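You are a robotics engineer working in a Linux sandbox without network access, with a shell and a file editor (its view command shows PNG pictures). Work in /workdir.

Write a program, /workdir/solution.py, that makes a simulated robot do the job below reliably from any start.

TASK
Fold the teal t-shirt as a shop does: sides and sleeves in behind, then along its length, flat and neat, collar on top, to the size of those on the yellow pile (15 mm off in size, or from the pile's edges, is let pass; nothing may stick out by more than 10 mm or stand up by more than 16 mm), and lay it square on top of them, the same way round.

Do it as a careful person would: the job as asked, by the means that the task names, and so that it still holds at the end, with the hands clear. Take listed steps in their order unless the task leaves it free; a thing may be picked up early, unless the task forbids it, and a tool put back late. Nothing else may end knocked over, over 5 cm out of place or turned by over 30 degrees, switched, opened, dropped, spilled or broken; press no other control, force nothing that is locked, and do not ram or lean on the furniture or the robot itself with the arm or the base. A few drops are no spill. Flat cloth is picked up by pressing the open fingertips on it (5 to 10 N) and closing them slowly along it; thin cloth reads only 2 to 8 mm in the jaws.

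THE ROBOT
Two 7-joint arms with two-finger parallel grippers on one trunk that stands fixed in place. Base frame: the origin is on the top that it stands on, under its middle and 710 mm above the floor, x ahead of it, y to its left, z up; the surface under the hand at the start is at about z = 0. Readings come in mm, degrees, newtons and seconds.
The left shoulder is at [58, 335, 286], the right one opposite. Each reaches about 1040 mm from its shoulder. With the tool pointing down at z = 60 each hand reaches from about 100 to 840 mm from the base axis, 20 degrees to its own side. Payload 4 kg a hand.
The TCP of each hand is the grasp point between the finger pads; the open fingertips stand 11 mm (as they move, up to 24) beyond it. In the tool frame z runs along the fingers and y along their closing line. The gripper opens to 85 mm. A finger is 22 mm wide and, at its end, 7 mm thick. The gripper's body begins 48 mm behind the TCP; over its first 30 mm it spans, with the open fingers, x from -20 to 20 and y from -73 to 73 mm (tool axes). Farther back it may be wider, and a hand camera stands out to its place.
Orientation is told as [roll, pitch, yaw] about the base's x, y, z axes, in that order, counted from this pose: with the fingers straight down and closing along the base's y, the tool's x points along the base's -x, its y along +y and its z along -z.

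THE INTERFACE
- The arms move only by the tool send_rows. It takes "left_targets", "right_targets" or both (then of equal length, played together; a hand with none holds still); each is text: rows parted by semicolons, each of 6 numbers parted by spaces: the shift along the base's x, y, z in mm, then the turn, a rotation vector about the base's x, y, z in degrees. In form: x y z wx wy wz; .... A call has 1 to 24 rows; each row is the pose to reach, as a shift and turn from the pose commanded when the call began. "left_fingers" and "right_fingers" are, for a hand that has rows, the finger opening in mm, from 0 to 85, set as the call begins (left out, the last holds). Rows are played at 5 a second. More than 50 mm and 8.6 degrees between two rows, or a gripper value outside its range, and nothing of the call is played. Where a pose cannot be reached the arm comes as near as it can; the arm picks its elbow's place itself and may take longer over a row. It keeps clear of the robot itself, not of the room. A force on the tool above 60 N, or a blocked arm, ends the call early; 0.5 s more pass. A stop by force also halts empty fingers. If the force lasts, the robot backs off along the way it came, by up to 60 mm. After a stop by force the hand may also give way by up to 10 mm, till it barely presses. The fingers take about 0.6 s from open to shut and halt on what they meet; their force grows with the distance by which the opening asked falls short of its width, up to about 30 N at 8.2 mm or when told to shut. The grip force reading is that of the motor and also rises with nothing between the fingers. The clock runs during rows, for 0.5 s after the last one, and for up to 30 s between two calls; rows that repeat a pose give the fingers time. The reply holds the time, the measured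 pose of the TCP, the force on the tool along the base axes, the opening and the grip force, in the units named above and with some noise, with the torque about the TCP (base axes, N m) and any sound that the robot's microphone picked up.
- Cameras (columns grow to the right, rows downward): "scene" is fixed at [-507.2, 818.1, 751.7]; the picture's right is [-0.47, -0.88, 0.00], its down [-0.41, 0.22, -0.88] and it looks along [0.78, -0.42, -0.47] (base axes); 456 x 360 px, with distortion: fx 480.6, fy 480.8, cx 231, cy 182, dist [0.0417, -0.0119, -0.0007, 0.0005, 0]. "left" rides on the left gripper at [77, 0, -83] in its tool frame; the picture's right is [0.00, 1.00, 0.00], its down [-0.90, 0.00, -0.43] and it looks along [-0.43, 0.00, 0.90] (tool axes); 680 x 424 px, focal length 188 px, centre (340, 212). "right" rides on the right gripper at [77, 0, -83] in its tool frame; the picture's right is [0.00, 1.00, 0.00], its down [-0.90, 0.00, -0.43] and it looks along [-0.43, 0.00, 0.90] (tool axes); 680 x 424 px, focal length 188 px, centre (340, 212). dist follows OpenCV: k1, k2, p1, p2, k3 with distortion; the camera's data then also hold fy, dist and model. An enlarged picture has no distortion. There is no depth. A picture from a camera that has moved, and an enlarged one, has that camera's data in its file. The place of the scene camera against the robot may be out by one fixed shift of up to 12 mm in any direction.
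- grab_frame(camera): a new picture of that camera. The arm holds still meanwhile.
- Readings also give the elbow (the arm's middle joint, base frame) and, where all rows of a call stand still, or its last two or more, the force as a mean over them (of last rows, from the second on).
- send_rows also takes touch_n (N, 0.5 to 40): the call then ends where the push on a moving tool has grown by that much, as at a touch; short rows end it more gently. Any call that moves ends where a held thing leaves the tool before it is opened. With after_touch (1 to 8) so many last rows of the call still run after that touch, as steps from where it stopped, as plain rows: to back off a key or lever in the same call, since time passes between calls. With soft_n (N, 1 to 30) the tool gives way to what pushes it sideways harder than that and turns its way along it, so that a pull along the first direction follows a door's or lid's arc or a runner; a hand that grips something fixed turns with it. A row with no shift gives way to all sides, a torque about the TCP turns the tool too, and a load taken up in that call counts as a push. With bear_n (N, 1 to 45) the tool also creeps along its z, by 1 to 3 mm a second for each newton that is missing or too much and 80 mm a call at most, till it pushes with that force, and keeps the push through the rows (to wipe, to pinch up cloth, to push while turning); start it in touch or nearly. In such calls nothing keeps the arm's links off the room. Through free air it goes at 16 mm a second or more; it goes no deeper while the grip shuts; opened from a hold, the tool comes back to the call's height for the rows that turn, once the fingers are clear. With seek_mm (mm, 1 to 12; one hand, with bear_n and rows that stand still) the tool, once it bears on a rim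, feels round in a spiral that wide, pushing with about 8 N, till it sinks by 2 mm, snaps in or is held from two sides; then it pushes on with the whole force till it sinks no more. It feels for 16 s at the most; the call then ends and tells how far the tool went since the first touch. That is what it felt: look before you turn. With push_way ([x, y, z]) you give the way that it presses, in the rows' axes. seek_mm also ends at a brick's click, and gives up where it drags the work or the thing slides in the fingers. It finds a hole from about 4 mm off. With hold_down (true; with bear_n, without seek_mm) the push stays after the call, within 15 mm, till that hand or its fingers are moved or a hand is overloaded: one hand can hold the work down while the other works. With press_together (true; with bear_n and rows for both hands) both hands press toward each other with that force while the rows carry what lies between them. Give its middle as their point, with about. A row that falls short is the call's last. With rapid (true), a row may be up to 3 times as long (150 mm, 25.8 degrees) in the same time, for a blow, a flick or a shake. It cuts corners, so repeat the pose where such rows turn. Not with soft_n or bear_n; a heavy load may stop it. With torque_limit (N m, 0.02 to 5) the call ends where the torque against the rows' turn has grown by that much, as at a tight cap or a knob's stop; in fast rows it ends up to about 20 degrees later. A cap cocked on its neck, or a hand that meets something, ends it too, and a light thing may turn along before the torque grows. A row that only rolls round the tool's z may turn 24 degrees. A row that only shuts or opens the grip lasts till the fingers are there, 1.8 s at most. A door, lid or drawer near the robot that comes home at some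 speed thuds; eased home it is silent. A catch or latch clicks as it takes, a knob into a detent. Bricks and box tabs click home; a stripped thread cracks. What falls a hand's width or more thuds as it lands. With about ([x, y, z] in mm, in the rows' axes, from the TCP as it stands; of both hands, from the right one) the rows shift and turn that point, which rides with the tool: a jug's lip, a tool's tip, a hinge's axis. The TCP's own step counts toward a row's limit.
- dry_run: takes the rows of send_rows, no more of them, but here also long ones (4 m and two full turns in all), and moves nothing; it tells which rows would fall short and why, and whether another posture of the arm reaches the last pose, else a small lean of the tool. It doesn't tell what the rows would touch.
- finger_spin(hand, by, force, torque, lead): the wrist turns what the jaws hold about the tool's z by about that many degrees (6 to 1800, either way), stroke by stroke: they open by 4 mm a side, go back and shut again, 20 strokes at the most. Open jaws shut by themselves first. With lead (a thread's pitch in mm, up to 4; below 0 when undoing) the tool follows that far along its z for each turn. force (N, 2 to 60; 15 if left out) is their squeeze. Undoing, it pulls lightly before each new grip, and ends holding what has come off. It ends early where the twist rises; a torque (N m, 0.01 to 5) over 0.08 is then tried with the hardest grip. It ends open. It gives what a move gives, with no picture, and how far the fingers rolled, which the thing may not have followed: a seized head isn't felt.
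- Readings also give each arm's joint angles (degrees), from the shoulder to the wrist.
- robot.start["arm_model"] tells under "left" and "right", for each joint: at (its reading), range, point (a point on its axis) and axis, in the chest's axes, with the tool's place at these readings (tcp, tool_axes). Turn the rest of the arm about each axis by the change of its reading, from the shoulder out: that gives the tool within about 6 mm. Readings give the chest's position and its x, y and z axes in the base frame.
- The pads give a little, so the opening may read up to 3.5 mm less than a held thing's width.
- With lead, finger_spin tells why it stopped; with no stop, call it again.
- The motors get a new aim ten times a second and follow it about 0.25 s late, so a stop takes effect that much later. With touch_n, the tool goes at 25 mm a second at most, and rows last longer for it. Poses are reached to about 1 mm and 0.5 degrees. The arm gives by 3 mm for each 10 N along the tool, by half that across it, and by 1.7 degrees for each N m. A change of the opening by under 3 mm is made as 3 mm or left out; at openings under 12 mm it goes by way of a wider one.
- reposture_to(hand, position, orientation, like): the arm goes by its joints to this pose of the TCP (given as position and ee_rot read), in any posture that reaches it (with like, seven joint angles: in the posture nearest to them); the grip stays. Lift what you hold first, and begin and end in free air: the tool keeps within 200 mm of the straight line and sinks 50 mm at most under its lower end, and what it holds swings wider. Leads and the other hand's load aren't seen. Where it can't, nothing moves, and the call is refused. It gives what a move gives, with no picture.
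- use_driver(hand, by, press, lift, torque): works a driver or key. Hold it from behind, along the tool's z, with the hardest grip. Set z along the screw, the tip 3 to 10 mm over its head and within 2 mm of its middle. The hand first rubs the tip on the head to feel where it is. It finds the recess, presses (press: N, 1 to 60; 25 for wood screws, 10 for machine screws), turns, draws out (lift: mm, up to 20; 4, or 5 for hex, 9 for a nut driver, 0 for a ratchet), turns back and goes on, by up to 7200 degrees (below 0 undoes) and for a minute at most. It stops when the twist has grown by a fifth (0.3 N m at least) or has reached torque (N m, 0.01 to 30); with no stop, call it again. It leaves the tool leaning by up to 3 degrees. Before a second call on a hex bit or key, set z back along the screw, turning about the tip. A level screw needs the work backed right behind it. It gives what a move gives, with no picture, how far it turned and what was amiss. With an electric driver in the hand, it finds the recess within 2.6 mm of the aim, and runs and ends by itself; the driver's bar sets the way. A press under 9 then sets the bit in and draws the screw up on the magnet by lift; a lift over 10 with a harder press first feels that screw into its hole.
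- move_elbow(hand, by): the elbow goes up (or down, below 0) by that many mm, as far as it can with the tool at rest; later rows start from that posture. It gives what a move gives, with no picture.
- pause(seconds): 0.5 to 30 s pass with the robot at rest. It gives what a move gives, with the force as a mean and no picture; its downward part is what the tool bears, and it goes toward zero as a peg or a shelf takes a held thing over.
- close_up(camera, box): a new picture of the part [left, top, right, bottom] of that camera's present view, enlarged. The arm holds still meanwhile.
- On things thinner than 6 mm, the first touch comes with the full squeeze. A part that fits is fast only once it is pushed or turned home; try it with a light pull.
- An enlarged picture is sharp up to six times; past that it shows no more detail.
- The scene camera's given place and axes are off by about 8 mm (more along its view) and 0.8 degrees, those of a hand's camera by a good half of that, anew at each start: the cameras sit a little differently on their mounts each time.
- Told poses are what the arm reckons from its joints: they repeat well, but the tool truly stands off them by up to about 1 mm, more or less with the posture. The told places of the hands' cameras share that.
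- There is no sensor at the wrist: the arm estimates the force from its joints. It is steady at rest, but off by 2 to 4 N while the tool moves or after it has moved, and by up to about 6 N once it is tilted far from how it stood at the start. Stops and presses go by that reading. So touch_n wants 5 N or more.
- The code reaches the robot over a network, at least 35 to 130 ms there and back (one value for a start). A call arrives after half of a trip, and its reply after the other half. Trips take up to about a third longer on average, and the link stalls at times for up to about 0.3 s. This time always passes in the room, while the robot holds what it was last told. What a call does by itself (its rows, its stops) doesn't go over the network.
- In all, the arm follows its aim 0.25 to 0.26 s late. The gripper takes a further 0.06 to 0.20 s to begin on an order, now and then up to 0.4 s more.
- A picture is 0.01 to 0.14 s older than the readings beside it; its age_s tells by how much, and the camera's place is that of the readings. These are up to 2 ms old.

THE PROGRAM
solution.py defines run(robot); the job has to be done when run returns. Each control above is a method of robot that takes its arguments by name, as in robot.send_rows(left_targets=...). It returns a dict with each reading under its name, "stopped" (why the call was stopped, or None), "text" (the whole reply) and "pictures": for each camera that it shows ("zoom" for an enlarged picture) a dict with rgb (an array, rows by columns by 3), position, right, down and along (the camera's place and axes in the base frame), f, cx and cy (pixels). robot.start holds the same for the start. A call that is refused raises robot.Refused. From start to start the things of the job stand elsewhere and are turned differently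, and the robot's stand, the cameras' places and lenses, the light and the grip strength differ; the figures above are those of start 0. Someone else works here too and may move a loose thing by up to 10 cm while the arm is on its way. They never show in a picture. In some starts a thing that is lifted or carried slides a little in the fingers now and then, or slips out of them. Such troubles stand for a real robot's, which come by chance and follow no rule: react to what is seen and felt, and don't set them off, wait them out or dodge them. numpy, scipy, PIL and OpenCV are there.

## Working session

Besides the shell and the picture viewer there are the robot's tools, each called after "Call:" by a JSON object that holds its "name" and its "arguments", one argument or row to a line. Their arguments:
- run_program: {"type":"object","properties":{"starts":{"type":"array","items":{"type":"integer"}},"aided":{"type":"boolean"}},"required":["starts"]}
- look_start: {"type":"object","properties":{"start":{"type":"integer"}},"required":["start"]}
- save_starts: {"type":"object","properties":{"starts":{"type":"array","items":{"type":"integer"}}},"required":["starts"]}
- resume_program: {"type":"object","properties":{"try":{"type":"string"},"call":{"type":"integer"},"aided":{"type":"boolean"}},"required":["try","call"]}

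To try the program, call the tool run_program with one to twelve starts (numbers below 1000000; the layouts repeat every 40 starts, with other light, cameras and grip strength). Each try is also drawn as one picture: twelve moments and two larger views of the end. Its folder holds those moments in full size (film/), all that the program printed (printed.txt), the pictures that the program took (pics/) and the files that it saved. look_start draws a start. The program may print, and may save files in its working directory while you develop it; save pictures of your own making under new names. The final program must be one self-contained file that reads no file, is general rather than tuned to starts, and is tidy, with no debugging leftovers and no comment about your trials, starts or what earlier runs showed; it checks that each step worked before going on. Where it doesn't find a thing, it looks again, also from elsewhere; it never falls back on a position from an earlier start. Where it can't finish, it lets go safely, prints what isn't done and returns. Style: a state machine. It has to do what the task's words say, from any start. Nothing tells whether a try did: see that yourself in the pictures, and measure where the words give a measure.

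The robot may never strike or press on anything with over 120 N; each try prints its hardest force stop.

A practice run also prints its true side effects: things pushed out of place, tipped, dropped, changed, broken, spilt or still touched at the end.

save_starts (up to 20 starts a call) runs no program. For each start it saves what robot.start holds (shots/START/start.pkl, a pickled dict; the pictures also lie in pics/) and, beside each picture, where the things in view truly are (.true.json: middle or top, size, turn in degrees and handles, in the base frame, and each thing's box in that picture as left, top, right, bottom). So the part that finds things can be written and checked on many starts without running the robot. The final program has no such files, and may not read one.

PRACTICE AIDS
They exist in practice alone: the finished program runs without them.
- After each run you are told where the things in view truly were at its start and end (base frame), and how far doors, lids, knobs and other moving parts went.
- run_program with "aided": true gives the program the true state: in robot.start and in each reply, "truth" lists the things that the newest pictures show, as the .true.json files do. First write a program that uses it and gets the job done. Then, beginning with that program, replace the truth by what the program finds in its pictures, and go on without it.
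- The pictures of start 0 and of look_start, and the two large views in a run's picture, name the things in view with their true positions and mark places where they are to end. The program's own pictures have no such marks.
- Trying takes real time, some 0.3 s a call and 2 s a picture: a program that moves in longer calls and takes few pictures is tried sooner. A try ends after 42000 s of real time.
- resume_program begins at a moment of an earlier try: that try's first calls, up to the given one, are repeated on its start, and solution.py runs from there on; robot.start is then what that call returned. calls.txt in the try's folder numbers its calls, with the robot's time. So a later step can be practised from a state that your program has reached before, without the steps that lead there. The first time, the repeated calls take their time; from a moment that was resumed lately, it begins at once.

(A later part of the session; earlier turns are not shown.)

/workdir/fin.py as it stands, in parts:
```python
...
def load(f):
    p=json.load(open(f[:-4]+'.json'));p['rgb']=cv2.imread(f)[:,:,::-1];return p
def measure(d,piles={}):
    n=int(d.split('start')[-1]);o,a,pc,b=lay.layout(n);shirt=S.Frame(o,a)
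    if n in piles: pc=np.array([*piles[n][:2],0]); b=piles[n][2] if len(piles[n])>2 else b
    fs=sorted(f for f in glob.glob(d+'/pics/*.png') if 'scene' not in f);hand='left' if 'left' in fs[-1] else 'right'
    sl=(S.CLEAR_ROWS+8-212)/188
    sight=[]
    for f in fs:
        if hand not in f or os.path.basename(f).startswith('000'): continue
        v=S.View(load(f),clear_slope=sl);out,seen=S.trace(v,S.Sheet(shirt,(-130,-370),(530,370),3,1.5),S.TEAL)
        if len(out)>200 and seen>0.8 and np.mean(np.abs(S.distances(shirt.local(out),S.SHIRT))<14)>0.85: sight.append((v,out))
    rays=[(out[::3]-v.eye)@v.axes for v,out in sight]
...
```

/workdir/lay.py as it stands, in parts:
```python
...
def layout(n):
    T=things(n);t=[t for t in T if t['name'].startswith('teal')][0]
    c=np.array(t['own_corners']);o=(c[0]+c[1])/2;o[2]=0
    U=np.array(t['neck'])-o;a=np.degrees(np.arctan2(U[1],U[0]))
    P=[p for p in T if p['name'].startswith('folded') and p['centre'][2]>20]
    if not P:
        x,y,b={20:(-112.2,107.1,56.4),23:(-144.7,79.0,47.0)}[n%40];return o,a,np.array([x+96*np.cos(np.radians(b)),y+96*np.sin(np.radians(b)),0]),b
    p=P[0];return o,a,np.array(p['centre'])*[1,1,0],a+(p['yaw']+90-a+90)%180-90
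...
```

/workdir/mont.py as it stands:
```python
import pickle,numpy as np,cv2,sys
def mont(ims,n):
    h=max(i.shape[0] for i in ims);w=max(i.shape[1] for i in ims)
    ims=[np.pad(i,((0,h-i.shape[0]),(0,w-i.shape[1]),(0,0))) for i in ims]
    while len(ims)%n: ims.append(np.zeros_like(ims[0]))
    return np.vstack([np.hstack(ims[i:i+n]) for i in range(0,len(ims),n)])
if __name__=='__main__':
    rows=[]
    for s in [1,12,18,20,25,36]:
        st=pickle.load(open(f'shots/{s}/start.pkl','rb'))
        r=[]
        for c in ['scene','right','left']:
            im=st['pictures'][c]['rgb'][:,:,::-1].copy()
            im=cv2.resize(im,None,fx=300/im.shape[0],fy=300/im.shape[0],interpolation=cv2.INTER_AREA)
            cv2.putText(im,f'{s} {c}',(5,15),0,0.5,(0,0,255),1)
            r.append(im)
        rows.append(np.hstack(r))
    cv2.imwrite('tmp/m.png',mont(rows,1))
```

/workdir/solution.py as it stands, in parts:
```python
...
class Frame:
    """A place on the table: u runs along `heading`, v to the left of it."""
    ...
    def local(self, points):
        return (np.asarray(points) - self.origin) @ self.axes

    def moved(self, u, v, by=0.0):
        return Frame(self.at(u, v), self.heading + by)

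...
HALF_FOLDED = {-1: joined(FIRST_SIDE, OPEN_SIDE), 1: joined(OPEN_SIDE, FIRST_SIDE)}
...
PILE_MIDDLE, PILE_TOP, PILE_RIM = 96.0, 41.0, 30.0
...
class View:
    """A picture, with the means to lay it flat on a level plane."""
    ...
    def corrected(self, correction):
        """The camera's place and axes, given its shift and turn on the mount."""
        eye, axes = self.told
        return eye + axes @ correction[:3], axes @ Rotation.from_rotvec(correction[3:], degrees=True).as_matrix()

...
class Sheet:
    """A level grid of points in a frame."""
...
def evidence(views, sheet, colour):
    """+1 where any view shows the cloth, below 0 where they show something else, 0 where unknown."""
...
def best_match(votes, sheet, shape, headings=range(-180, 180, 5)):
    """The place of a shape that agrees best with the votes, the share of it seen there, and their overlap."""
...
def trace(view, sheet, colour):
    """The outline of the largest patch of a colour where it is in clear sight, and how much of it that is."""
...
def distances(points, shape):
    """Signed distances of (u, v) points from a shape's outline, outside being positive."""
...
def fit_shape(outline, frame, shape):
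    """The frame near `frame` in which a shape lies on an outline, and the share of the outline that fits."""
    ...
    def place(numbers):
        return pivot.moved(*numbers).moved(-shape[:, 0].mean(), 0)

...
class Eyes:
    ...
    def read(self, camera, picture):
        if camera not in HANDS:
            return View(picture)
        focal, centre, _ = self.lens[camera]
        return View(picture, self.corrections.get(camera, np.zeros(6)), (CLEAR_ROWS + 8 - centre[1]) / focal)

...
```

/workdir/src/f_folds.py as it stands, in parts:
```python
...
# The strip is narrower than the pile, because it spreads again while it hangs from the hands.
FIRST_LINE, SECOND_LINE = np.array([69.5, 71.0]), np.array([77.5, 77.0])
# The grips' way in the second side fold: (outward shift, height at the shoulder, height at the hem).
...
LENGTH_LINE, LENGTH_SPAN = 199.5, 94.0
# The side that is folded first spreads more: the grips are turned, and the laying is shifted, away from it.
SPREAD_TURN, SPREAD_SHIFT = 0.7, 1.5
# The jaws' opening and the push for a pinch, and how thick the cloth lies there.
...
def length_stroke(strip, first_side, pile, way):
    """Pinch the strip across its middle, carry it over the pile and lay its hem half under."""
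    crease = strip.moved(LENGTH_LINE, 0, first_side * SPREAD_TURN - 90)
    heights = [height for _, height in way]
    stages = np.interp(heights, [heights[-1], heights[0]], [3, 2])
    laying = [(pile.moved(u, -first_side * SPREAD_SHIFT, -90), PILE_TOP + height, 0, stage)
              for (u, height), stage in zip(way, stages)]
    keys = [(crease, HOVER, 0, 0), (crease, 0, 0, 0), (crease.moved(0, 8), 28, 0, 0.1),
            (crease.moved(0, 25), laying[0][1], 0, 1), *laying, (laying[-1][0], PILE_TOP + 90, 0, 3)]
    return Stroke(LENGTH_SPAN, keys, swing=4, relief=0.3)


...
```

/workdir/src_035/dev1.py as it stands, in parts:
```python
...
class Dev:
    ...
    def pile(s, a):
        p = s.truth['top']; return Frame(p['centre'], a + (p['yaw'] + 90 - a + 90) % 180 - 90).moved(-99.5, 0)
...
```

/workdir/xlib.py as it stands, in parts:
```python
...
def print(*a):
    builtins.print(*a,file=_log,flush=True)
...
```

```bash
cd /workdir; cat > wid.py <<'EOF'
import sys,glob,json,cv2,numpy as np,os,pickle
from scipy import optimize
import solution as S
from mont import mont
import lay
from fin import load
sl=(S.CLEAR_ROWS+8-212)/188
def study(d):
    n=int(d.split('start')[-1]);o,a,pc,b=lay.layout(n);shirt=S.Frame(o,a);pile=S.Frame(pc,b)
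    fs=sorted(f for f in glob.glob(d+'/pics/*.png') if ('left' in f or 'right' in f) and not os.path.basename(f).startswith('000'))
    corr={}
    for hand in S.HANDS:
        sight=[]
        for f in fs:
            if hand not in f: continue
            v=S.View(load(f),clear_slope=sl);out,seen=S.trace(v,S.Sheet(shirt,(-130,-370),(530,370),3,1.5),S.TEAL)
            if len(out)>200 and seen>0.8 and np.mean(np.abs(S.distances(shirt.local(out),S.SHIRT))<14)>0.85: sight.append((v,out))
        if len(sight)<2: continue
        rays=[(out[::3]-v.eye)@v.axes for v,out in sight]
        def mis(x):
            e=[x/[3,3,3,.3,.3,.3]]
            for (v,out),own in zip(sight,rays):
                eye,ax=v.corrected(x);w=own@ax.T;P=eye+w*(3-eye[2])/w[:,2:]
                e.append(.4*S.distances(shirt.local(P),S.SHIRT))
            return np.concatenate(e)
        corr[hand]=optimize.least_squares(mis,np.full(6,.01),loss='soft_l1').x
    res={}
    for f in fs:
        hand='left' if 'left' in f else 'right'
        if hand not in corr: continue
        v=S.View(load(f),corr[hand],sl)
        if v.eye[2]<250: continue
        out,seen=S.trace(v,S.Sheet(shirt,(-200,-420),(600,420),7,1.5),S.TEAL)
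        if seen<.8 or len(out)<200: continue
        sheet=S.Sheet(shirt,(-200,-420),(600,420),6,5);votes=S.evidence([v],sheet,S.TEAL)
        forms=[S.SHIRT,S.HALF_FOLDED[-1],S.STRIP];m=[S.best_match(votes,sheet,fo,range(-40,41,4)) for fo in forms];k=int(np.argmax([x[2] for x in m]))
        if m[k][2]<.8 or k==0: continue
        fr,_=S.fit_shape(out,m[k][0],forms[k])
        if k==1: fr,_=S.fit_shape(out[-fr.local(out)[:,1]<20],fr,S.SHIRT)
        P=fr.local(out)
        if k==1: res[1]=[P[np.abs(P[:,0]-u)<6,1].min() for u in (30,200,350)]
        else: res[2]=[np.ptp(P[np.abs(P[:,0]-u)<6,1]) for u in (30,200,350)]
    f=fs[-1];hand='left' if 'left' in f else 'right'
    if hand in corr:
        v=S.View(load(f),corr[hand],sl);out,seen=S.trace(v,S.Sheet(pile,(-250,-250),(250,250),54,1),S.TEAL);P=pile.local(out)
        res[3]=[np.ptp(P[np.abs(P[:,0]+70)<4,1]),np.ptp(P[:,1])]
    return n,res
R=[]
for g in sys.argv[1:]:
  for d in sorted(glob.glob('runs/'+g)):
    try: n,r=study(d)
    except Exception as e: print(d,e);continue
    if len(r)==3: R.append([n,*r[1],*r[2],*r[3]])
R=np.array(R);np.set_printoptions(suppress=True,linewidth=160,precision=1);print(R);print(R.mean(0),R.std(0),sep='\n');np.set_printoptions(precision=2);print(np.corrcoef(R.T)[1:,1:])
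EOF
python wid.py '034*' '035*' '036*'
```

```text
runs/034_start1113 zero-size array to reduction operation maximum which has no identity
runs/035_start1153 zero-size array to reduction operation maximum which has no identity
[[1080.   -61.7  -66.3  -70.7  153.   162.   165.   163.   185. ]
 [1086.   -62.7  -63.9  -63.8  145.6  153.1    0.1  150.   187. ]
 [1091.   -61.1  -65.8  -69.1  147.   150.   150.   150.   176. ]
 [1092.   -61.3  -64.   -65.2  147.2  154.7  157.6  153.   179. ]
 [1099.   -62.8  -64.6  -65.3  148.6  153.1  151.6  153.   179. ]
 [1100.   -61.9  -65.   -65.6  153.1  144.3  147.3  146.   166. ]
 [1103.   -61.3  -60.4  -58.1  151.6  157.7  153.1  155.   171. ]
 [1104.   -62.8  -63.9  -66.6  145.6  150.1  153.1  150.   174. ]
 [1111.   -62.8  -66.3  -66.8  148.5  151.5  154.5  156.   174. ]
 [1117.   -59.5  -63.6  -67.7  148.5  154.6  157.6  155.   179. ]
 [1123.   -61.7  -66.3  -67.8  151.5  156.   156.   157.   181. ]
 [1126.   -64.   -64.7  -68.1  142.6  153.1    0.1  154.   185. ]
 [1127.   -62.3  -63.1  -67.1  146.   155.   157.7  153.   177. ]
 [1132.   -62.8  -64.9  -67.1  145.6  150.1  156.1  151.   183. ]
 [1135.   -61.7  -66.9  -70.5  142.6  151.5  153.   159.   181. ]
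 [1139.   -61.8  -63.4  -65.3  147.1  153.2  151.5  154.   174. ]
 [1140.   -62.8  -67.6  -70.6  148.5  154.6  157.6  152.   181. ]
 [1143.   -60.5  -66.4  -70.6  151.6  154.6  156.1  152.   187. ]
 [1149.   -62.2  -65.4  -69.8  150.   153.   153.   153.   174. ]
 [1151.   -65.2  -67.3  -69.3  151.6  151.7  153.2  154.   181. ]
 [1180.   -59.6  -65.9  -68.   153.2  156.2  159.   159.   179. ]
 [2001.   -63.1  -66.3  -69.2  147.   153.2  153.2  157.   184. ]
 [2002.   -63.1  -63.1  -66.3  142.5  150.   153.   148.   175. ]
 [2005.   -63.4  -65.7  -70.8  148.5  151.5  153.   154.   180. ]
 [2008.   -61.7  -63.7  -66.1  150.   154.5  154.5  154.   177. ]
 [2009.   -62.8  -64.9  -64.1  144.3  151.8  151.8  155.   193. ]
 [2010.   -61.6  -67.   -70.8  148.5  151.5  154.5  152.   170. ]
 [2016.   -62.9  -63.4  -65.3  144.1  151.6  159.   151.   176. ]
 [2017.   -63.   -63.8  -64.9  141.1  148.6  154.6  147.   178. ]
 [2018.   -61.3  -63.2  -63.7  145.7  153.   151.7  152.   180. ]
 [2021.   -56.7  -64.5  -70.6  153.   156.   157.5  156.   167. ]
 [2025.   -61.3  -64.8  -67.   144.1  151.5  153.   151.   179. ]
 [2027.   -62.7  -64.1  -62.7  136.5  144.1  148.6  146.   165. ]]
[1445.1  -62.   -64.9  -67.1  147.4  152.7  145.1  153.1  178.1]
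[430.    1.5   1.5   2.8   3.9   3.3  37.    3.7   6.1]
[[ 1.    0.12 -0.12  0.41  0.36  0.26  0.25 -0.28]
 [ 0.12  1.    0.8  -0.25 -0.01 -0.1  -0.31 -0.27]
 [-0.12  0.8   1.   -0.31 -0.2  -0.13 -0.36 -0.18]
 [ 0.41 -0.25 -0.31  1.    0.56  0.25  0.48 -0.04]
 [ 0.36 -0.01 -0.2   0.56  1.    0.03  0.79  0.38]
 [ 0.26 -0.1  -0.13  0.25  0.03  1.    0.13 -0.3 ]
 [ 0.25 -0.31 -0.36  0.48  0.79  0.13  1.    0.38]
 [-0.28 -0.27 -0.18 -0.04  0.38 -0.3   0.38  1.  ]]
```

```bash
cd /workdir; cp -r src src_036; cp solution.py tmp/solution_036.py; python - <<'EOF'
p='src/f_folds.py';s=open(p).read()
def sub(a,b):
    global s
    assert s.count(a)==1,a
    s=s.replace(a,b)
sub("np.array([77.5, 77.0])","np.array([79.0, 79.0])")
sub("""# The side that is folded first spreads more: the grips are turned, and the laying is shifted, away from it.
SPREAD_TURN, SPREAD_SHIFT = 0.7, 1.5""","""# The side that is folded first spreads more, so the grips and the laying are turned and shifted away from it.
GRIP_TURN, LAYING_TURN, LAYING_SHIFT = 0.7, 1.5, 1.0""")
sub("first_side * SPREAD_TURN - 90)","first_side * GRIP_TURN - 90)\n    place = pile.moved(0, -first_side * LAYING_SHIFT, -first_side * LAYING_TURN)")
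sub("""    laying = [(pile.moved(u, -first_side * SPREAD_SHIFT, -90), PILE_TOP + height, 0, stage)
              for (u, height), stage in zip(way, stages)]""","""    laying = [(place.moved(u, 0, -90), PILE_TOP + height, 0, stage) for (u, height), stage in zip(way, stages)]""")
open(p,'w').write(s)
EOF
grep -rn "SPREAD_TURN\|SPREAD_SHIFT" src *.py | grep -v "^solution"; ./build.sh g_job.py; diff tmp/solution_036.py solution.py; python -c "import solution"; awk 'length>120' solution.py; grep -n "self.shirt.moved(0, -self.side \* 52)" solution.py
```

```text
792c792
< FIRST_LINE, SECOND_LINE = np.array([69.5, 71.0]), np.array([77.5, 77.0])
---
> FIRST_LINE, SECOND_LINE = np.array([69.5, 71.0]), np.array([79.0, 79.0])
799,800c799,800
< # The side that is folded first spreads more: the grips are turned, and the laying is shifted, away from it.
< SPREAD_TURN, SPREAD_SHIFT = 0.7, 1.5
---
> # The side that is folded first spreads more, so the grips and the laying are turned and shifted away from it.
> GRIP_TURN, LAYING_TURN, LAYING_SHIFT = 0.7, 1.5, 1.0
834c834,835
<     crease = strip.moved(LENGTH_LINE, 0, first_side * SPREAD_TURN - 90)
---
>     crease = strip.moved(LENGTH_LINE, 0, first_side * GRIP_TURN - 90)
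>     place = pile.moved(0, -first_side * LAYING_SHIFT, -first_side * LAYING_TURN)
837,838c838
<     laying = [(pile.moved(u, -first_side * SPREAD_SHIFT, -90), PILE_TOP + height, 0, stage)
<               for (u, height), stage in zip(way, stages)]
---
>     laying = [(place.moved(u, 0, -90), PILE_TOP + height, 0, stage) for (u, height), stage in zip(way, stages)]
1129:        self.shirt = self.shirt.moved(0, -self.side * 52)
```

Call:
{"name": "run_program", "arguments": {
  "starts": [2060,2063,2064,2071,2073,2046,2055,2076,2044,2078,2052,2066]
}}

```text
start 2060: the program ran to its end; ended at 284 s after 97 calls; force stops 0; side effects: none; picture: runs/037_start2060/film.png
truly, at the start (base frame, mm): teal t-shirt middle [262.0, -28.0, 2.0], its own corners (two of the hem, then the upper outer ends) [[20.0, -106.0, 2.0], [264.0, -282.0, 2.0], [508.0, -81.0, 3.0], [135.0, 189.0, 3.0]], the middle of its top edge [368.0, 118.0, 2.0], 100% lying open; window handle middle [490.0, 357.0, 367.0], turned to 0.0 degrees (shut 0.0, open 90.0); yellow shampoo bar box middle [476.0, -292.0, 15.0], turned -48.0 degrees; green curl butter jar middle [417.0, -361.0, 21.0], turned -52.0 degrees; purple scalp oil box middle [580.0, -283.0, 17.0], turned -43.0 degrees; silver edge balm tin middle [527.0, -371.0, 14.0], turned -36.0 degrees; pink hair mask jar middle [463.0, -435.0, 21.0], turned -41.0 degrees
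truly, at the end (base frame, mm): teal t-shirt middle [-63.0, 185.0, 53.0], its own corners (two of the hem, then the upper outer ends) [[-42.0, 297.0, 45.0], [6.0, 249.0, 50.0], [-57.0, 242.0, 48.0], [-5.0, 177.0, 55.0]], the middle of its top edge [-18.0, 264.0, 50.0], 27% lying open; folded yellow t-shirt middle [-58.0, 190.0, 30.0], turned -33.0 degrees; folded yellow t-shirt middle [-68.0, 190.0, 10.0], turned -36.0 degrees; window handle middle [490.0, 357.0, 367.0], turned to 0.0 degrees (shut 0.0, open 90.0)
truly, parts that move: window handle turns from 0 (shut) to 90 (open) degrees: 0 at the start, 0 to 0 on the way, 0 at the end
The teal shirt lies folded on the yellow pile, within 1 mm of its outline.

start 2063: the program ran to its end; ended at 268 s after 92 calls; force stops 0; side effects: none; picture: runs/037_start2063/film.png
truly, at the start (base frame, mm): teal t-shirt middle [289.0, 7.0, 2.0], its own corners (two of the hem, then the upper outer ends) [[44.0, -63.0, 2.0], [282.0, -248.0, 2.0], [532.0, -54.0, 3.0], [168.0, 227.0, 3.0]], the middle of its top edge [399.0, 149.0, 2.0], 100% lying open; window handle middle [489.0, 357.0, 367.0], turned to 0.0 degrees (shut 0.0, open 90.0); yellow shampoo bar box middle [476.0, -292.0, 15.0], turned -48.0 degrees; purple scalp oil box middle [580.0, -283.0, 17.0], turned -43.0 degrees; green curl butter jar middle [417.0, -361.0, 21.0], turned -52.0 degrees; silver edge balm tin middle [527.0, -371.0, 14.0], turned -36.0 degrees; pink hair mask jar middle [463.0, -435.0, 21.0], turned -41.0 degrees; window sash middle [647.0, 304.0, 680.0], turned to 0.0 degrees (shut 0.0, open 80.0)
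truly, at the end (base frame, mm): teal t-shirt middle [-86.0, 143.0, 52.0], its own corners (two of the hem, then the upper outer ends) [[-47.0, 238.0, 54.0], [8.0, 184.0, 49.0], [-65.0, 194.0, 49.0], [-27.0, 135.0, 54.0]], the middle of its top edge [-30.0, 219.0, 51.0], 27% lying open; folded yellow t-shirt middle [-81.0, 149.0, 30.0], turned -42.0 degrees; folded yellow t-shirt middle [-88.0, 148.0, 10.0], turned -44.0 degrees
truly, parts that move: window handle turns from 0 (shut) to 90 (open) degrees: 0 at the start, 0 to 0 on the way, 0 at the end; window sash turns from 0 (shut) to 80 (open) degrees: 0 at the start, 0 to 0 on the way, 0 at the end
The teal shirt lies folded on the yellow pile, within 8 mm of its outline.

start 2064: the program ran to its end; ended at 320 s after 106 calls; force stops 0; side effects: none; picture: runs/037_start2064/film.png
truly, at the start (base frame, mm): teal t-shirt middle [380.0, 290.0, 2.0], its own corners (two of the hem, then the upper outer ends) [[165.0, 426.0, 2.0], [186.0, 126.0, 3.0], [497.0, 67.0, 3.0], [465.0, 527.0, 3.0]], the middle of its top edge [560.0, 303.0, 2.0], 100% lying open; folded yellow t-shirt middle [420.0, 664.0, 30.0], turned -92.0 degrees; folded yellow t-shirt middle [414.0, 669.0, 10.0], turned -95.0 degrees; yellow shampoo bar box middle [330.0, -93.0, 15.0], turned -93.0 degrees; green curl butter jar middle [240.0, -100.0, 21.0], turned -97.0 degrees; purple scalp oil box middle [410.0, -160.0, 17.0], turned -88.0 degrees; silver edge balm tin middle [310.0, -185.0, 14.0], turned -81.0 degrees; pink hair mask jar middle [220.0, -185.0, 21.0], turned -86.0 degrees
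truly, at the end (base frame, mm): teal t-shirt middle [413.0, 663.0, 51.0], its own corners (two of the hem, then the upper outer ends) [[510.0, 707.0, 50.0], [511.0, 651.0, 51.0], [481.0, 674.0, 46.0], [457.0, 634.0, 58.0]], the middle of its top edge [500.0, 668.0, 52.0], 28% lying open; window handle middle [799.0, 356.0, 367.0], turned to 0.0 degrees (shut 0.0, open 90.0); folded yellow t-shirt middle [418.0, 655.0, 30.0], turned -89.0 degrees; folded yellow t-shirt middle [412.0, 656.0, 10.0], turned -91.0 degrees
truly, parts that move: window handle turns from 0 (shut) to 90 (open) degrees: 0 at the start, 0 to 0 on the way, 0 at the end
Not done: the folded shirt is 15 mm off the pile's outline.

start 2071: the program ran to its end; ended at 339 s after 109 calls; force stops 0; side effects: none; picture: runs/037_start2071/film.png
truly, at the start (base frame, mm): teal t-shirt middle [338.0, 252.0, 2.0], its own corners (two of the hem, then the upper outer ends) [[130.0, 399.0, 2.0], [136.0, 98.0, 2.0], [443.0, 24.0, 3.0], [434.0, 484.0, 3.0]], the middle of its top edge [518.0, 255.0, 2.0], 100% lying open; yellow shampoo bar box middle [330.0, -93.0, 15.0], turned -93.0 degrees; green curl butter jar middle [240.0, -100.0, 21.0], turned -97.0 degrees; purple scalp oil box middle [410.0, -160.0, 17.0], turned -88.0 degrees; folded yellow t-shirt middle [166.0, 595.0, 30.0], turned -61.0 degrees; silver edge balm tin middle [310.0, -185.0, 14.0], turned -81.0 degrees; folded yellow t-shirt middle [157.0, 596.0, 10.0], turned -64.0 degrees; pink hair mask jar middle [220.0, -185.0, 21.0], turned -86.0 degrees
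truly, at the end (base frame, mm): teal t-shirt middle [165.0, 587.0, 52.0], its own corners (two of the hem, then the upper outer ends) [[225.0, 670.0, 47.0], [254.0, 613.0, 48.0], [197.0, 631.0, 47.0], [214.0, 567.0, 53.0]], the middle of its top edge [247.0, 638.0, 48.0], 27% lying open; folded yellow t-shirt middle [172.0, 586.0, 30.0], turned -59.0 degrees; folded yellow t-shirt middle [165.0, 581.0, 10.0], turned -62.0 degrees
truly, parts that move: brown carton left top flap turns from 90 (shut) to 0 (open) degrees: 0 at the start, 0 to 0 on the way, 0 at the end; brown carton left wall turns from 90 (shut) to 0 (open) degrees: 2 at the start, 2 to 2 on the way, 2 at the end; brown carton front top flap turns from 90 (shut) to 0 (open) degrees: 0 at the start, 0 to 0 on the way, 0 at the end; brown carton left bottom flap turns from 90 (shut) to 0 (open) degrees: 0 at the start, 0 to 0 on the way, 0 at the end; window handle turns from 0 (shut) to 90 (open) degrees: 0 at the start, 0 to 0 on the way, 0 at the end
The teal shirt lies folded on the yellow pile, within 10 mm of its outline.

start 2073: the program ran to its end; ended at 355 s after 106 calls; force stops 0; side effects: none; picture: runs/037_start2073/film.png
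truly, at the start (base frame, mm): teal t-shirt middle [408.0, 294.0, 2.0], its own corners (two of the hem, then the upper outer ends) [[202.0, 443.0, 2.0], [204.0, 142.0, 2.0], [511.0, 65.0, 3.0], [507.0, 525.0, 3.0]], the middle of its top edge [588.0, 295.0, 2.0], 100% lying open; yellow shampoo bar box middle [330.0, -43.0, 15.0], turned -93.0 degrees; purple scalp oil box middle [410.0, -110.0, 17.0], turned -88.0 degrees; green curl butter jar middle [240.0, -50.0, 21.0], turned -97.0 degrees; silver edge balm tin middle [310.0, -135.0, 14.0], turned -81.0 degrees; pink hair mask jar middle [220.0, -135.0, 21.0], turned -86.0 degrees; folded yellow t-shirt middle [175.0, 650.0, 30.0], turned -67.0 degrees; folded yellow t-shirt middle [167.0, 656.0, 10.0], turned -69.0 degrees; brown carton left top flap middle [395.0, -290.0, 10.0], turned to 0.0 degrees (shut 90.0, open 0.0); brown carton left wall middle [310.0, -290.0, 10.0], turned to 2.0 degrees (shut 90.0, open 0.0); brown carton left bottom flap middle [225.0, -290.0, 10.0], turned to 0.0 degrees (shut 90.0, open 0.0); brown carton front top flap middle [399.0, -320.0, 4.0], turned to 0.0 degrees (shut 90.0, open 0.0); brown carton middle [310.0, -320.0, 4.0], turned -90.0 degrees
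truly, at the end (base frame, mm): teal t-shirt middle [170.0, 641.0, 52.0], its own corners (two of the hem, then the upper outer ends) [[248.0, 710.0, 50.0], [256.0, 664.0, 54.0], [220.0, 687.0, 50.0], [213.0, 604.0, 59.0]], the middle of its top edge [252.0, 686.0, 52.0], 27% lying open; folded yellow t-shirt middle [180.0, 642.0, 30.0], turned -65.0 degrees; folded yellow t-shirt middle [175.0, 639.0, 10.0], turned -68.0 degrees; window handle middle [799.0, 406.0, 367.0], turned to 0.0 degrees (shut 0.0, open 90.0)
truly, parts that move: brown carton left top flap turns from 90 (shut) to 0 (open) degrees: 0 at the start, 0 to 0 on the way, 0 at the end; brown carton left wall turns from 90 (shut) to 0 (open) degrees: 2 at the start, 2 to 2 on the way, 2 at the end; brown carton left bottom flap turns from 90 (shut) to 0 (open) degrees: 0 at the start, 0 to 0 on the way, 0 at the end; brown carton front top flap turns from 90 (shut) to 0 (open) degrees: 0 at the start, 0 to 0 on the way, 0 at the end; window handle turns from 0 (shut) to 90 (open) degrees: 0 at the start, 0 to 0 on the way, 0 at the end
The teal shirt lies folded on the yellow pile, within 5 mm of its outline.

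start 2046: the program ran to its end; ended at 342 s after 106 calls; force stops 0; side effects: none; picture: runs/037_start2046/film.png
truly, at the start (base frame, mm): teal t-shirt middle [373.0, 279.0, 2.0], its own corners (two of the hem, then the upper outer ends) [[155.0, 410.0, 2.0], [183.0, 111.0, 2.0], [495.0, 59.0, 3.0], [452.0, 518.0, 3.0]], the middle of its top edge [552.0, 296.0, 2.0], 100% lying open; yellow shampoo bar box middle [280.0, -43.0, 15.0], turned -93.0 degrees; purple scalp oil box middle [360.0, -110.0, 17.0], turned -88.0 degrees; folded yellow t-shirt middle [179.0, 667.0, 30.0], turned -69.0 degrees; green curl butter jar middle [190.0, -50.0, 21.0], turned -97.0 degrees; silver edge balm tin middle [260.0, -135.0, 14.0], turned -81.0 degrees; folded yellow t-shirt middle [171.0, 673.0, 10.0], turned -72.0 degrees; pink hair mask jar middle [170.0, -135.0, 21.0], turned -86.0 degrees
truly, at the end (base frame, mm): teal t-shirt middle [174.0, 663.0, 51.0], its own corners (two of the hem, then the upper outer ends) [[239.0, 749.0, 48.0], [273.0, 668.0, 49.0], [214.0, 706.0, 46.0], [223.0, 653.0, 54.0]], the middle of its top edge [258.0, 707.0, 48.0], 29% lying open; folded yellow t-shirt middle [182.0, 659.0, 30.0], turned -67.0 degrees; folded yellow t-shirt middle [177.0, 657.0, 10.0], turned -71.0 degrees
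truly, parts that move: window handle turns from 0 (shut) to 90 (open) degrees: 0 at the start, 0 to 0 on the way, 0 at the end; brown carton left bottom flap turns from 90 (shut) to 0 (open) degrees: 0 at the start, 0 to 0 on the way, 0 at the end
The teal shirt lies folded on the yellow pile, within 14 mm of its outline.

start 2055: the program ran to its end; ended at 329 s after 107 calls; force stops 0; side effects: none; picture: runs/037_start2055/film.png
truly, at the start (base frame, mm): teal t-shirt middle [354.0, 191.0, 2.0], its own corners (two of the hem, then the upper outer ends) [[123.0, 298.0, 2.0], [183.0, 3.0, 3.0], [498.0, -15.0, 3.0], [407.0, 437.0, 3.0]], the middle of its top edge [530.0, 227.0, 2.0], 100% lying open; yellow shampoo bar box middle [330.0, -143.0, 15.0], turned -93.0 degrees; green curl butter jar middle [240.0, -150.0, 21.0], turned -97.0 degrees; purple scalp oil box middle [410.0, -210.0, 17.0], turned -88.0 degrees; folded yellow t-shirt middle [251.0, 563.0, 30.0], turned -60.0 degrees; silver edge balm tin middle [310.0, -235.0, 14.0], turned -81.0 degrees; folded yellow t-shirt middle [241.0, 563.0, 10.0], turned -62.0 degrees; pink hair mask jar middle [220.0, -235.0, 21.0], turned -86.0 degrees
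truly, at the end (base frame, mm): teal t-shirt middle [247.0, 557.0, 52.0], its own corners (two of the hem, then the upper outer ends) [[303.0, 656.0, 55.0], [340.0, 591.0, 51.0], [287.0, 592.0, 46.0], [296.0, 527.0, 57.0]], the middle of its top edge [321.0, 610.0, 49.0], 28% lying open; folded yellow t-shirt middle [255.0, 556.0, 30.0], turned -57.0 degrees; folded yellow t-shirt middle [247.0, 550.0, 10.0], turned -59.0 degrees; window handle middle [799.0, 306.0, 367.0], turned to 0.0 degrees (shut 0.0, open 90.0)
truly, parts that move: window handle turns from 0 (shut) to 90 (open) degrees: 0 at the start, 0 to 0 on the way, 0 at the end
The teal shirt lies folded on the yellow pile, within 3 mm of its outline.

start 2076: the program ran to its end; ended at 260 s after 100 calls; force stops 0; side effects: none; picture: runs/037_start2076/film.png
truly, at the start (base frame, mm): teal t-shirt middle [331.0, 178.0, 2.0], its own corners (two of the hem, then the upper outer ends) [[150.0, 357.0, 2.0], [106.0, 59.0, 3.0], [398.0, -64.0, 3.0], [464.0, 392.0, 3.0]], the middle of its top edge [509.0, 152.0, 2.0], 100% lying open; window handle middle [749.0, 306.0, 367.0], turned to 0.0 degrees (shut 0.0, open 90.0); yellow shampoo bar box middle [280.0, -143.0, 15.0], turned -93.0 degrees; green curl butter jar middle [190.0, -150.0, 21.0], turned -97.0 degrees; folded yellow t-shirt middle [128.0, 516.0, 30.0], turned -82.0 degrees; purple scalp oil box middle [360.0, -210.0, 17.0], turned -88.0 degrees; folded yellow t-shirt middle [121.0, 523.0, 10.0], turned -85.0 degrees
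truly, at the end (base frame, mm): teal t-shirt middle [121.0, 513.0, 52.0], its own corners (two of the hem, then the upper outer ends) [[209.0, 574.0, 47.0], [213.0, 507.0, 50.0], [182.0, 546.0, 46.0], [159.0, 475.0, 60.0]], the middle of its top edge [212.0, 528.0, 46.0], 28% lying open; folded yellow t-shirt middle [128.0, 516.0, 30.0], turned -82.0 degrees; folded yellow t-shirt middle [121.0, 523.0, 10.0], turned -85.0 degrees; window handle middle [749.0, 306.0, 367.0], turned to 0.0 degrees (shut 0.0, open 90.0)
truly, parts that move: window handle turns from 0 (shut) to 90 (open) degrees: 0 at the start, 0 to 0 on the way, 0 at the end
The teal shirt lies folded on the yellow pile, within 9 mm of its outline.

start 2044: the program ran to its end; ended at 240 s after 93 calls; force stops 0; side effects: none; picture: runs/037_start2044/film.png
truly, at the start (base frame, mm): teal t-shirt middle [380.0, 262.0, 2.0], its own corners (two of the hem, then the upper outer ends) [[167.0, 401.0, 2.0], [184.0, 100.0, 3.0], [494.0, 38.0, 3.0], [467.0, 498.0, 3.0]], the middle of its top edge [560.0, 272.0, 2.0], 100% lying open; yellow shampoo bar box middle [330.0, -93.0, 15.0], turned -93.0 degrees; green curl butter jar middle [240.0, -100.0, 21.0], turned -97.0 degrees; purple scalp oil box middle [410.0, -160.0, 17.0], turned -88.0 degrees; folded yellow t-shirt middle [226.0, 637.0, 30.0], turned -106.0 degrees; silver edge balm tin middle [310.0, -185.0, 14.0], turned -81.0 degrees; folded yellow t-shirt middle [218.0, 643.0, 10.0], turned -109.0 degrees; pink hair mask jar middle [220.0, -185.0, 21.0], turned -86.0 degrees
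truly, at the end (base frame, mm): teal t-shirt middle [220.0, 640.0, 51.0], its own corners (two of the hem, then the upper outer ends) [[317.0, 634.0, 56.0], [305.0, 603.0, 52.0], [284.0, 643.0, 53.0], [237.0, 583.0, 55.0]], the middle of its top edge [310.0, 617.0, 56.0], 28% lying open; folded yellow t-shirt middle [226.0, 637.0, 30.0], turned -106.0 degrees; window handle middle [799.0, 356.0, 367.0], turned to 0.0 degrees (shut 0.0, open 90.0); folded yellow t-shirt middle [218.0, 643.0, 10.0], turned -109.0 degrees
truly, parts that move: window handle turns from 0 (shut) to 90 (open) degrees: 0 at the start, 0 to 0 on the way, 0 at the end
The teal shirt lies folded on the yellow pile, within 10 mm of its outline.

start 2078: the program ran to its end; ended at 251 s after 93 calls; force stops 0; side effects: none; picture: runs/037_start2078/film.png
truly, at the start (base frame, mm): teal t-shirt middle [360.0, 199.0, 2.0], its own corners (two of the hem, then the upper outer ends) [[134.0, 315.0, 2.0], [181.0, 18.0, 2.0], [495.0, -13.0, 3.0], [424.0, 442.0, 3.0]], the middle of its top edge [538.0, 227.0, 2.0], 100% lying open; folded yellow t-shirt middle [168.0, 534.0, 30.0], turned -114.0 degrees; folded yellow t-shirt middle [160.0, 540.0, 10.0], turned -116.0 degrees; yellow shampoo bar box middle [330.0, -143.0, 15.0], turned -93.0 degrees; green curl butter jar middle [240.0, -150.0, 21.0], turned -97.0 degrees; purple scalp oil box middle [410.0, -210.0, 17.0], turned -88.0 degrees; silver edge balm tin middle [310.0, -235.0, 14.0], turned -81.0 degrees
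truly, at the end (base frame, mm): teal t-shirt middle [164.0, 532.0, 52.0], its own corners (two of the hem, then the upper outer ends) [[264.0, 518.0, 54.0], [241.0, 479.0, 49.0], [231.0, 526.0, 55.0], [189.0, 477.0, 59.0]], the middle of its top edge [250.0, 504.0, 53.0], 27% lying open; folded yellow t-shirt middle [168.0, 534.0, 30.0], turned -114.0 degrees; folded yellow t-shirt middle [160.0, 540.0, 10.0], turned -116.0 degrees
The teal shirt lies folded on the yellow pile, within 12 mm of its outline.

start 2052: the program ran to its end; ended at 212 s after 91 calls; force stops 0; side effects: none; picture: runs/037_start2052/film.png
truly, at the start (base frame, mm): teal t-shirt middle [240.0, -80.0, 2.0], its own corners (two of the hem, then the upper outer ends) [[376.0, 135.0, 2.0], [76.0, 114.0, 3.0], [18.0, -197.0, 3.0], [477.0, -165.0, 3.0]], the middle of its top edge [253.0, -260.0, 2.0], 100% lying open; folded yellow t-shirt middle [515.0, 85.0, 30.0], turned -165.0 degrees; folded yellow t-shirt middle [522.0, 93.0, 10.0], turned -167.0 degrees
truly, at the end (base frame, mm): teal t-shirt middle [515.0, 94.0, 52.0], its own corners (two of the hem, then the upper outer ends) [[603.0, 13.0, 46.0], [526.0, -3.0, 50.0], [557.0, 63.0, 46.0], [467.0, 56.0, 58.0]], the middle of its top edge [537.0, 5.0, 50.0], 28% lying open; folded yellow t-shirt middle [515.0, 85.0, 30.0], turned -165.0 degrees; folded yellow t-shirt middle [522.0, 93.0, 10.0], turned -167.0 degrees
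The teal shirt lies folded on the yellow pile, within 12 mm of its outline.

start 2066: the program ran to its end; ended at 238 s after 91 calls; force stops 0; side effects: none; picture: runs/037_start2066/film.png
truly, at the start (base frame, mm): teal t-shirt middle [350.0, 248.0, 2.0], its own corners (two of the hem, then the upper outer ends) [[132.0, 379.0, 2.0], [160.0, 80.0, 3.0], [472.0, 28.0, 3.0], [429.0, 487.0, 3.0]], the middle of its top edge [529.0, 265.0, 2.0], 100% lying open; yellow shampoo bar box middle [330.0, -93.0, 15.0], turned -93.0 degrees; green curl butter jar middle [240.0, -100.0, 21.0], turned -97.0 degrees; purple scalp oil box middle [410.0, -160.0, 17.0], turned -88.0 degrees; silver edge balm tin middle [310.0, -185.0, 14.0], turned -81.0 degrees; pink hair mask jar middle [220.0, -185.0, 21.0], turned -86.0 degrees; folded yellow t-shirt middle [154.0, 593.0, 30.0], turned -104.0 degrees; folded yellow t-shirt middle [146.0, 599.0, 10.0], turned -107.0 degrees; brown carton left top flap middle [395.0, -340.0, 10.0], turned to 0.0 degrees (shut 90.0, open 0.0); brown carton left wall middle [310.0, -340.0, 10.0], turned to 2.0 degrees (shut 90.0, open 0.0)
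truly, at the end (base frame, mm): teal t-shirt middle [145.0, 594.0, 51.0], its own corners (two of the hem, then the upper outer ends) [[249.0, 605.0, 50.0], [221.0, 530.0, 49.0], [209.0, 603.0, 48.0], [163.0, 537.0, 54.0]], the middle of its top edge [240.0, 582.0, 49.0], 28% lying open; folded yellow t-shirt middle [153.0, 594.0, 30.0], turned -104.0 degrees; folded yellow t-shirt middle [146.0, 599.0, 10.0], turned -107.0 degrees
truly, parts that move: brown carton left top flap turns from 90 (shut) to 0 (open) degrees: 0 at the start, 0 to 0 on the way, 0 at the end; brown carton left wall turns from 90 (shut) to 0 (open) degrees: 2 at the start, 2 to 2 on the way, 2 at the end; brown carton front top flap turns from 90 (shut) to 0 (open) degrees: 0 at the start, 0 to 0 on the way, 0 at the end; brown carton left bottom flap turns from 90 (shut) to 0 (open) degrees: 0 at the start, 0 to 0 on the way, 0 at the end; brown carton front bottom flap turns from 90 (shut) to 0 (open) degrees: 0 at the start, 0 to 0 on the way, 0 at the end
The teal shirt lies folded on the yellow pile, within 8 mm of its outline.
```

```bash
cd /workdir; python - <<'EOF'
s=open('fin.py').read()
s=s.replace("if n in piles: pc=np.array([*piles[n][:2],0]); b=piles[n][2] if len(piles[n])>2 else b","if n in ENDS: pc=np.array([*ENDS[n][:2],0]); b=ENDS[n][2]+90")
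s=s.replace("ROWS=[]","ROWS=[]\nENDS={2060:(-58,190,-33),2063:(-81,149,-42),2064:(418,655,-89),2071:(172,586,-59),2073:(180,642,-65),2046:(182,659,-67),2055:(255,556,-57)}")
open('fin.py','w').write(s)
EOF
python fin.py '037*'
```

```text
2044 views 2 crease +1 collar +1 right +9 left +1 | dlen +1 dwid +10 widths [158. 165. 177. 188. 185.] | le, within 10 mm of its outline.
2046 views 2 crease +2 collar +4 right +1 left +13 | dlen +6 dwid +14 widths [166. 175. 187. 191. 190.] | le, within 14 mm of its outline.
2052 views 2 crease -2 collar -2 right -2 left +9 | dlen -4 dwid +7 widths [158. 169. 175. 186. 182.] | le, within 12 mm of its outline.
2055 views 2 crease -0 collar +0 right -1 left +5 | dlen +0 dwid +4 widths [163. 169. 179. 183. 181.] | ile, within 3 mm of its outline.
2060 views 2 crease +0 collar -2 right +1 left -1 | dlen -1 dwid +0 widths [159. 161. 170. 178. 179.] | ile, within 1 mm of its outline.
2063 views 2 crease +2 collar -0 right +5 left +3 | dlen +1 dwid +8 widths [153. 161. 172. 184. 183.] | ile, within 8 mm of its outline.
2064 views 2 crease +3 collar -0 right +4 left +12 | dlen +2 dwid +16 widths [155. 168. 184. 196. 183.] | is 15 mm off the pile's outline.
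2066 views 2 crease +2 collar +2 right +8 left +0 | dlen +4 dwid +8 widths [157. 166. 178. 187. 188.] | ile, within 8 mm of its outline.
2071 views 2 crease +4 collar +3 right -5 left -1 | dlen +6 dwid -6 widths [154. 158. 166. 171. 173.] | le, within 10 mm of its outline.
2073 views 2 crease +2 collar -3 right +6 left -2 | dlen -2 dwid +4 widths [159. 167. 175. 182. 173.] | ile, within 5 mm of its outline.
2076 views 2 crease +1 collar +0 right +11 left -4 | dlen +1 dwid +7 widths [154. 161. 173. 183. 183.] | ile, within 9 mm of its outline.
2078 views 2 crease -0 collar +4 right +9 left +3 | dlen +3 dwid +12 widths [151. 162. 176. 188. 189.] | le, within 12 mm of its outline.
n views crease collar right left | R,L at crease | R,L at shoulder | crease angle, rect angle
[[2044.     2.     0.5    0.5    9.     1.   -76.    82.   -99.    90.    -0.6    0. ]
 [2046.     2.     1.5    4.5    1.    13.   -77.    89.   -90.   102.     1.5    0. ]
 [2052.     2.    -2.5   -1.5   -2.     9.   -79.    79.   -88.    99.    -0.5    0.6]
 [2055.     2.    -0.5    0.5   -1.     5.   -73.    90.   -89.    95.     0.6    1.2]
 [2060.     2.     0.5   -1.5    1.    -1.   -77.    82.   -91.    89.    -2.5    1.2]
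 [2063.     2.     1.5   -0.5    5.     3.   -74.    79.   -94.    93.     1.9    1.1]
 [2064.     2.     2.5   -0.5    4.    12.   -71.    84.   -94.   102.     1.5    3.4]
 [2066.     2.     2.5    1.5    8.     0.   -78.    79.   -98.    90.    -0.2    1.1]
 [2071.     2.     3.5    2.5   -5.    -1.   -73.    81.   -84.    87.    -1.3    0.6]
 [2073.     2.     1.5   -3.5    6.    -2.   -75.    84.   -96.    87.    -1.     0. ]
 [2076.     2.     0.5    0.5   11.    -4.   -78.    76.  -101.    84.    -1.5    1.2]
 [2078.     2.    -0.5    3.5    9.     3.   -79.    72.   -98.    93.     2.3    4.6]]
[  0.9   0.5   3.8   3.2 -75.8  81.4 -93.5  92.6   0.    1.2]
[1.6 2.2 4.8 5.3 2.5 4.8 4.9 5.7 1.5 1.3]
```

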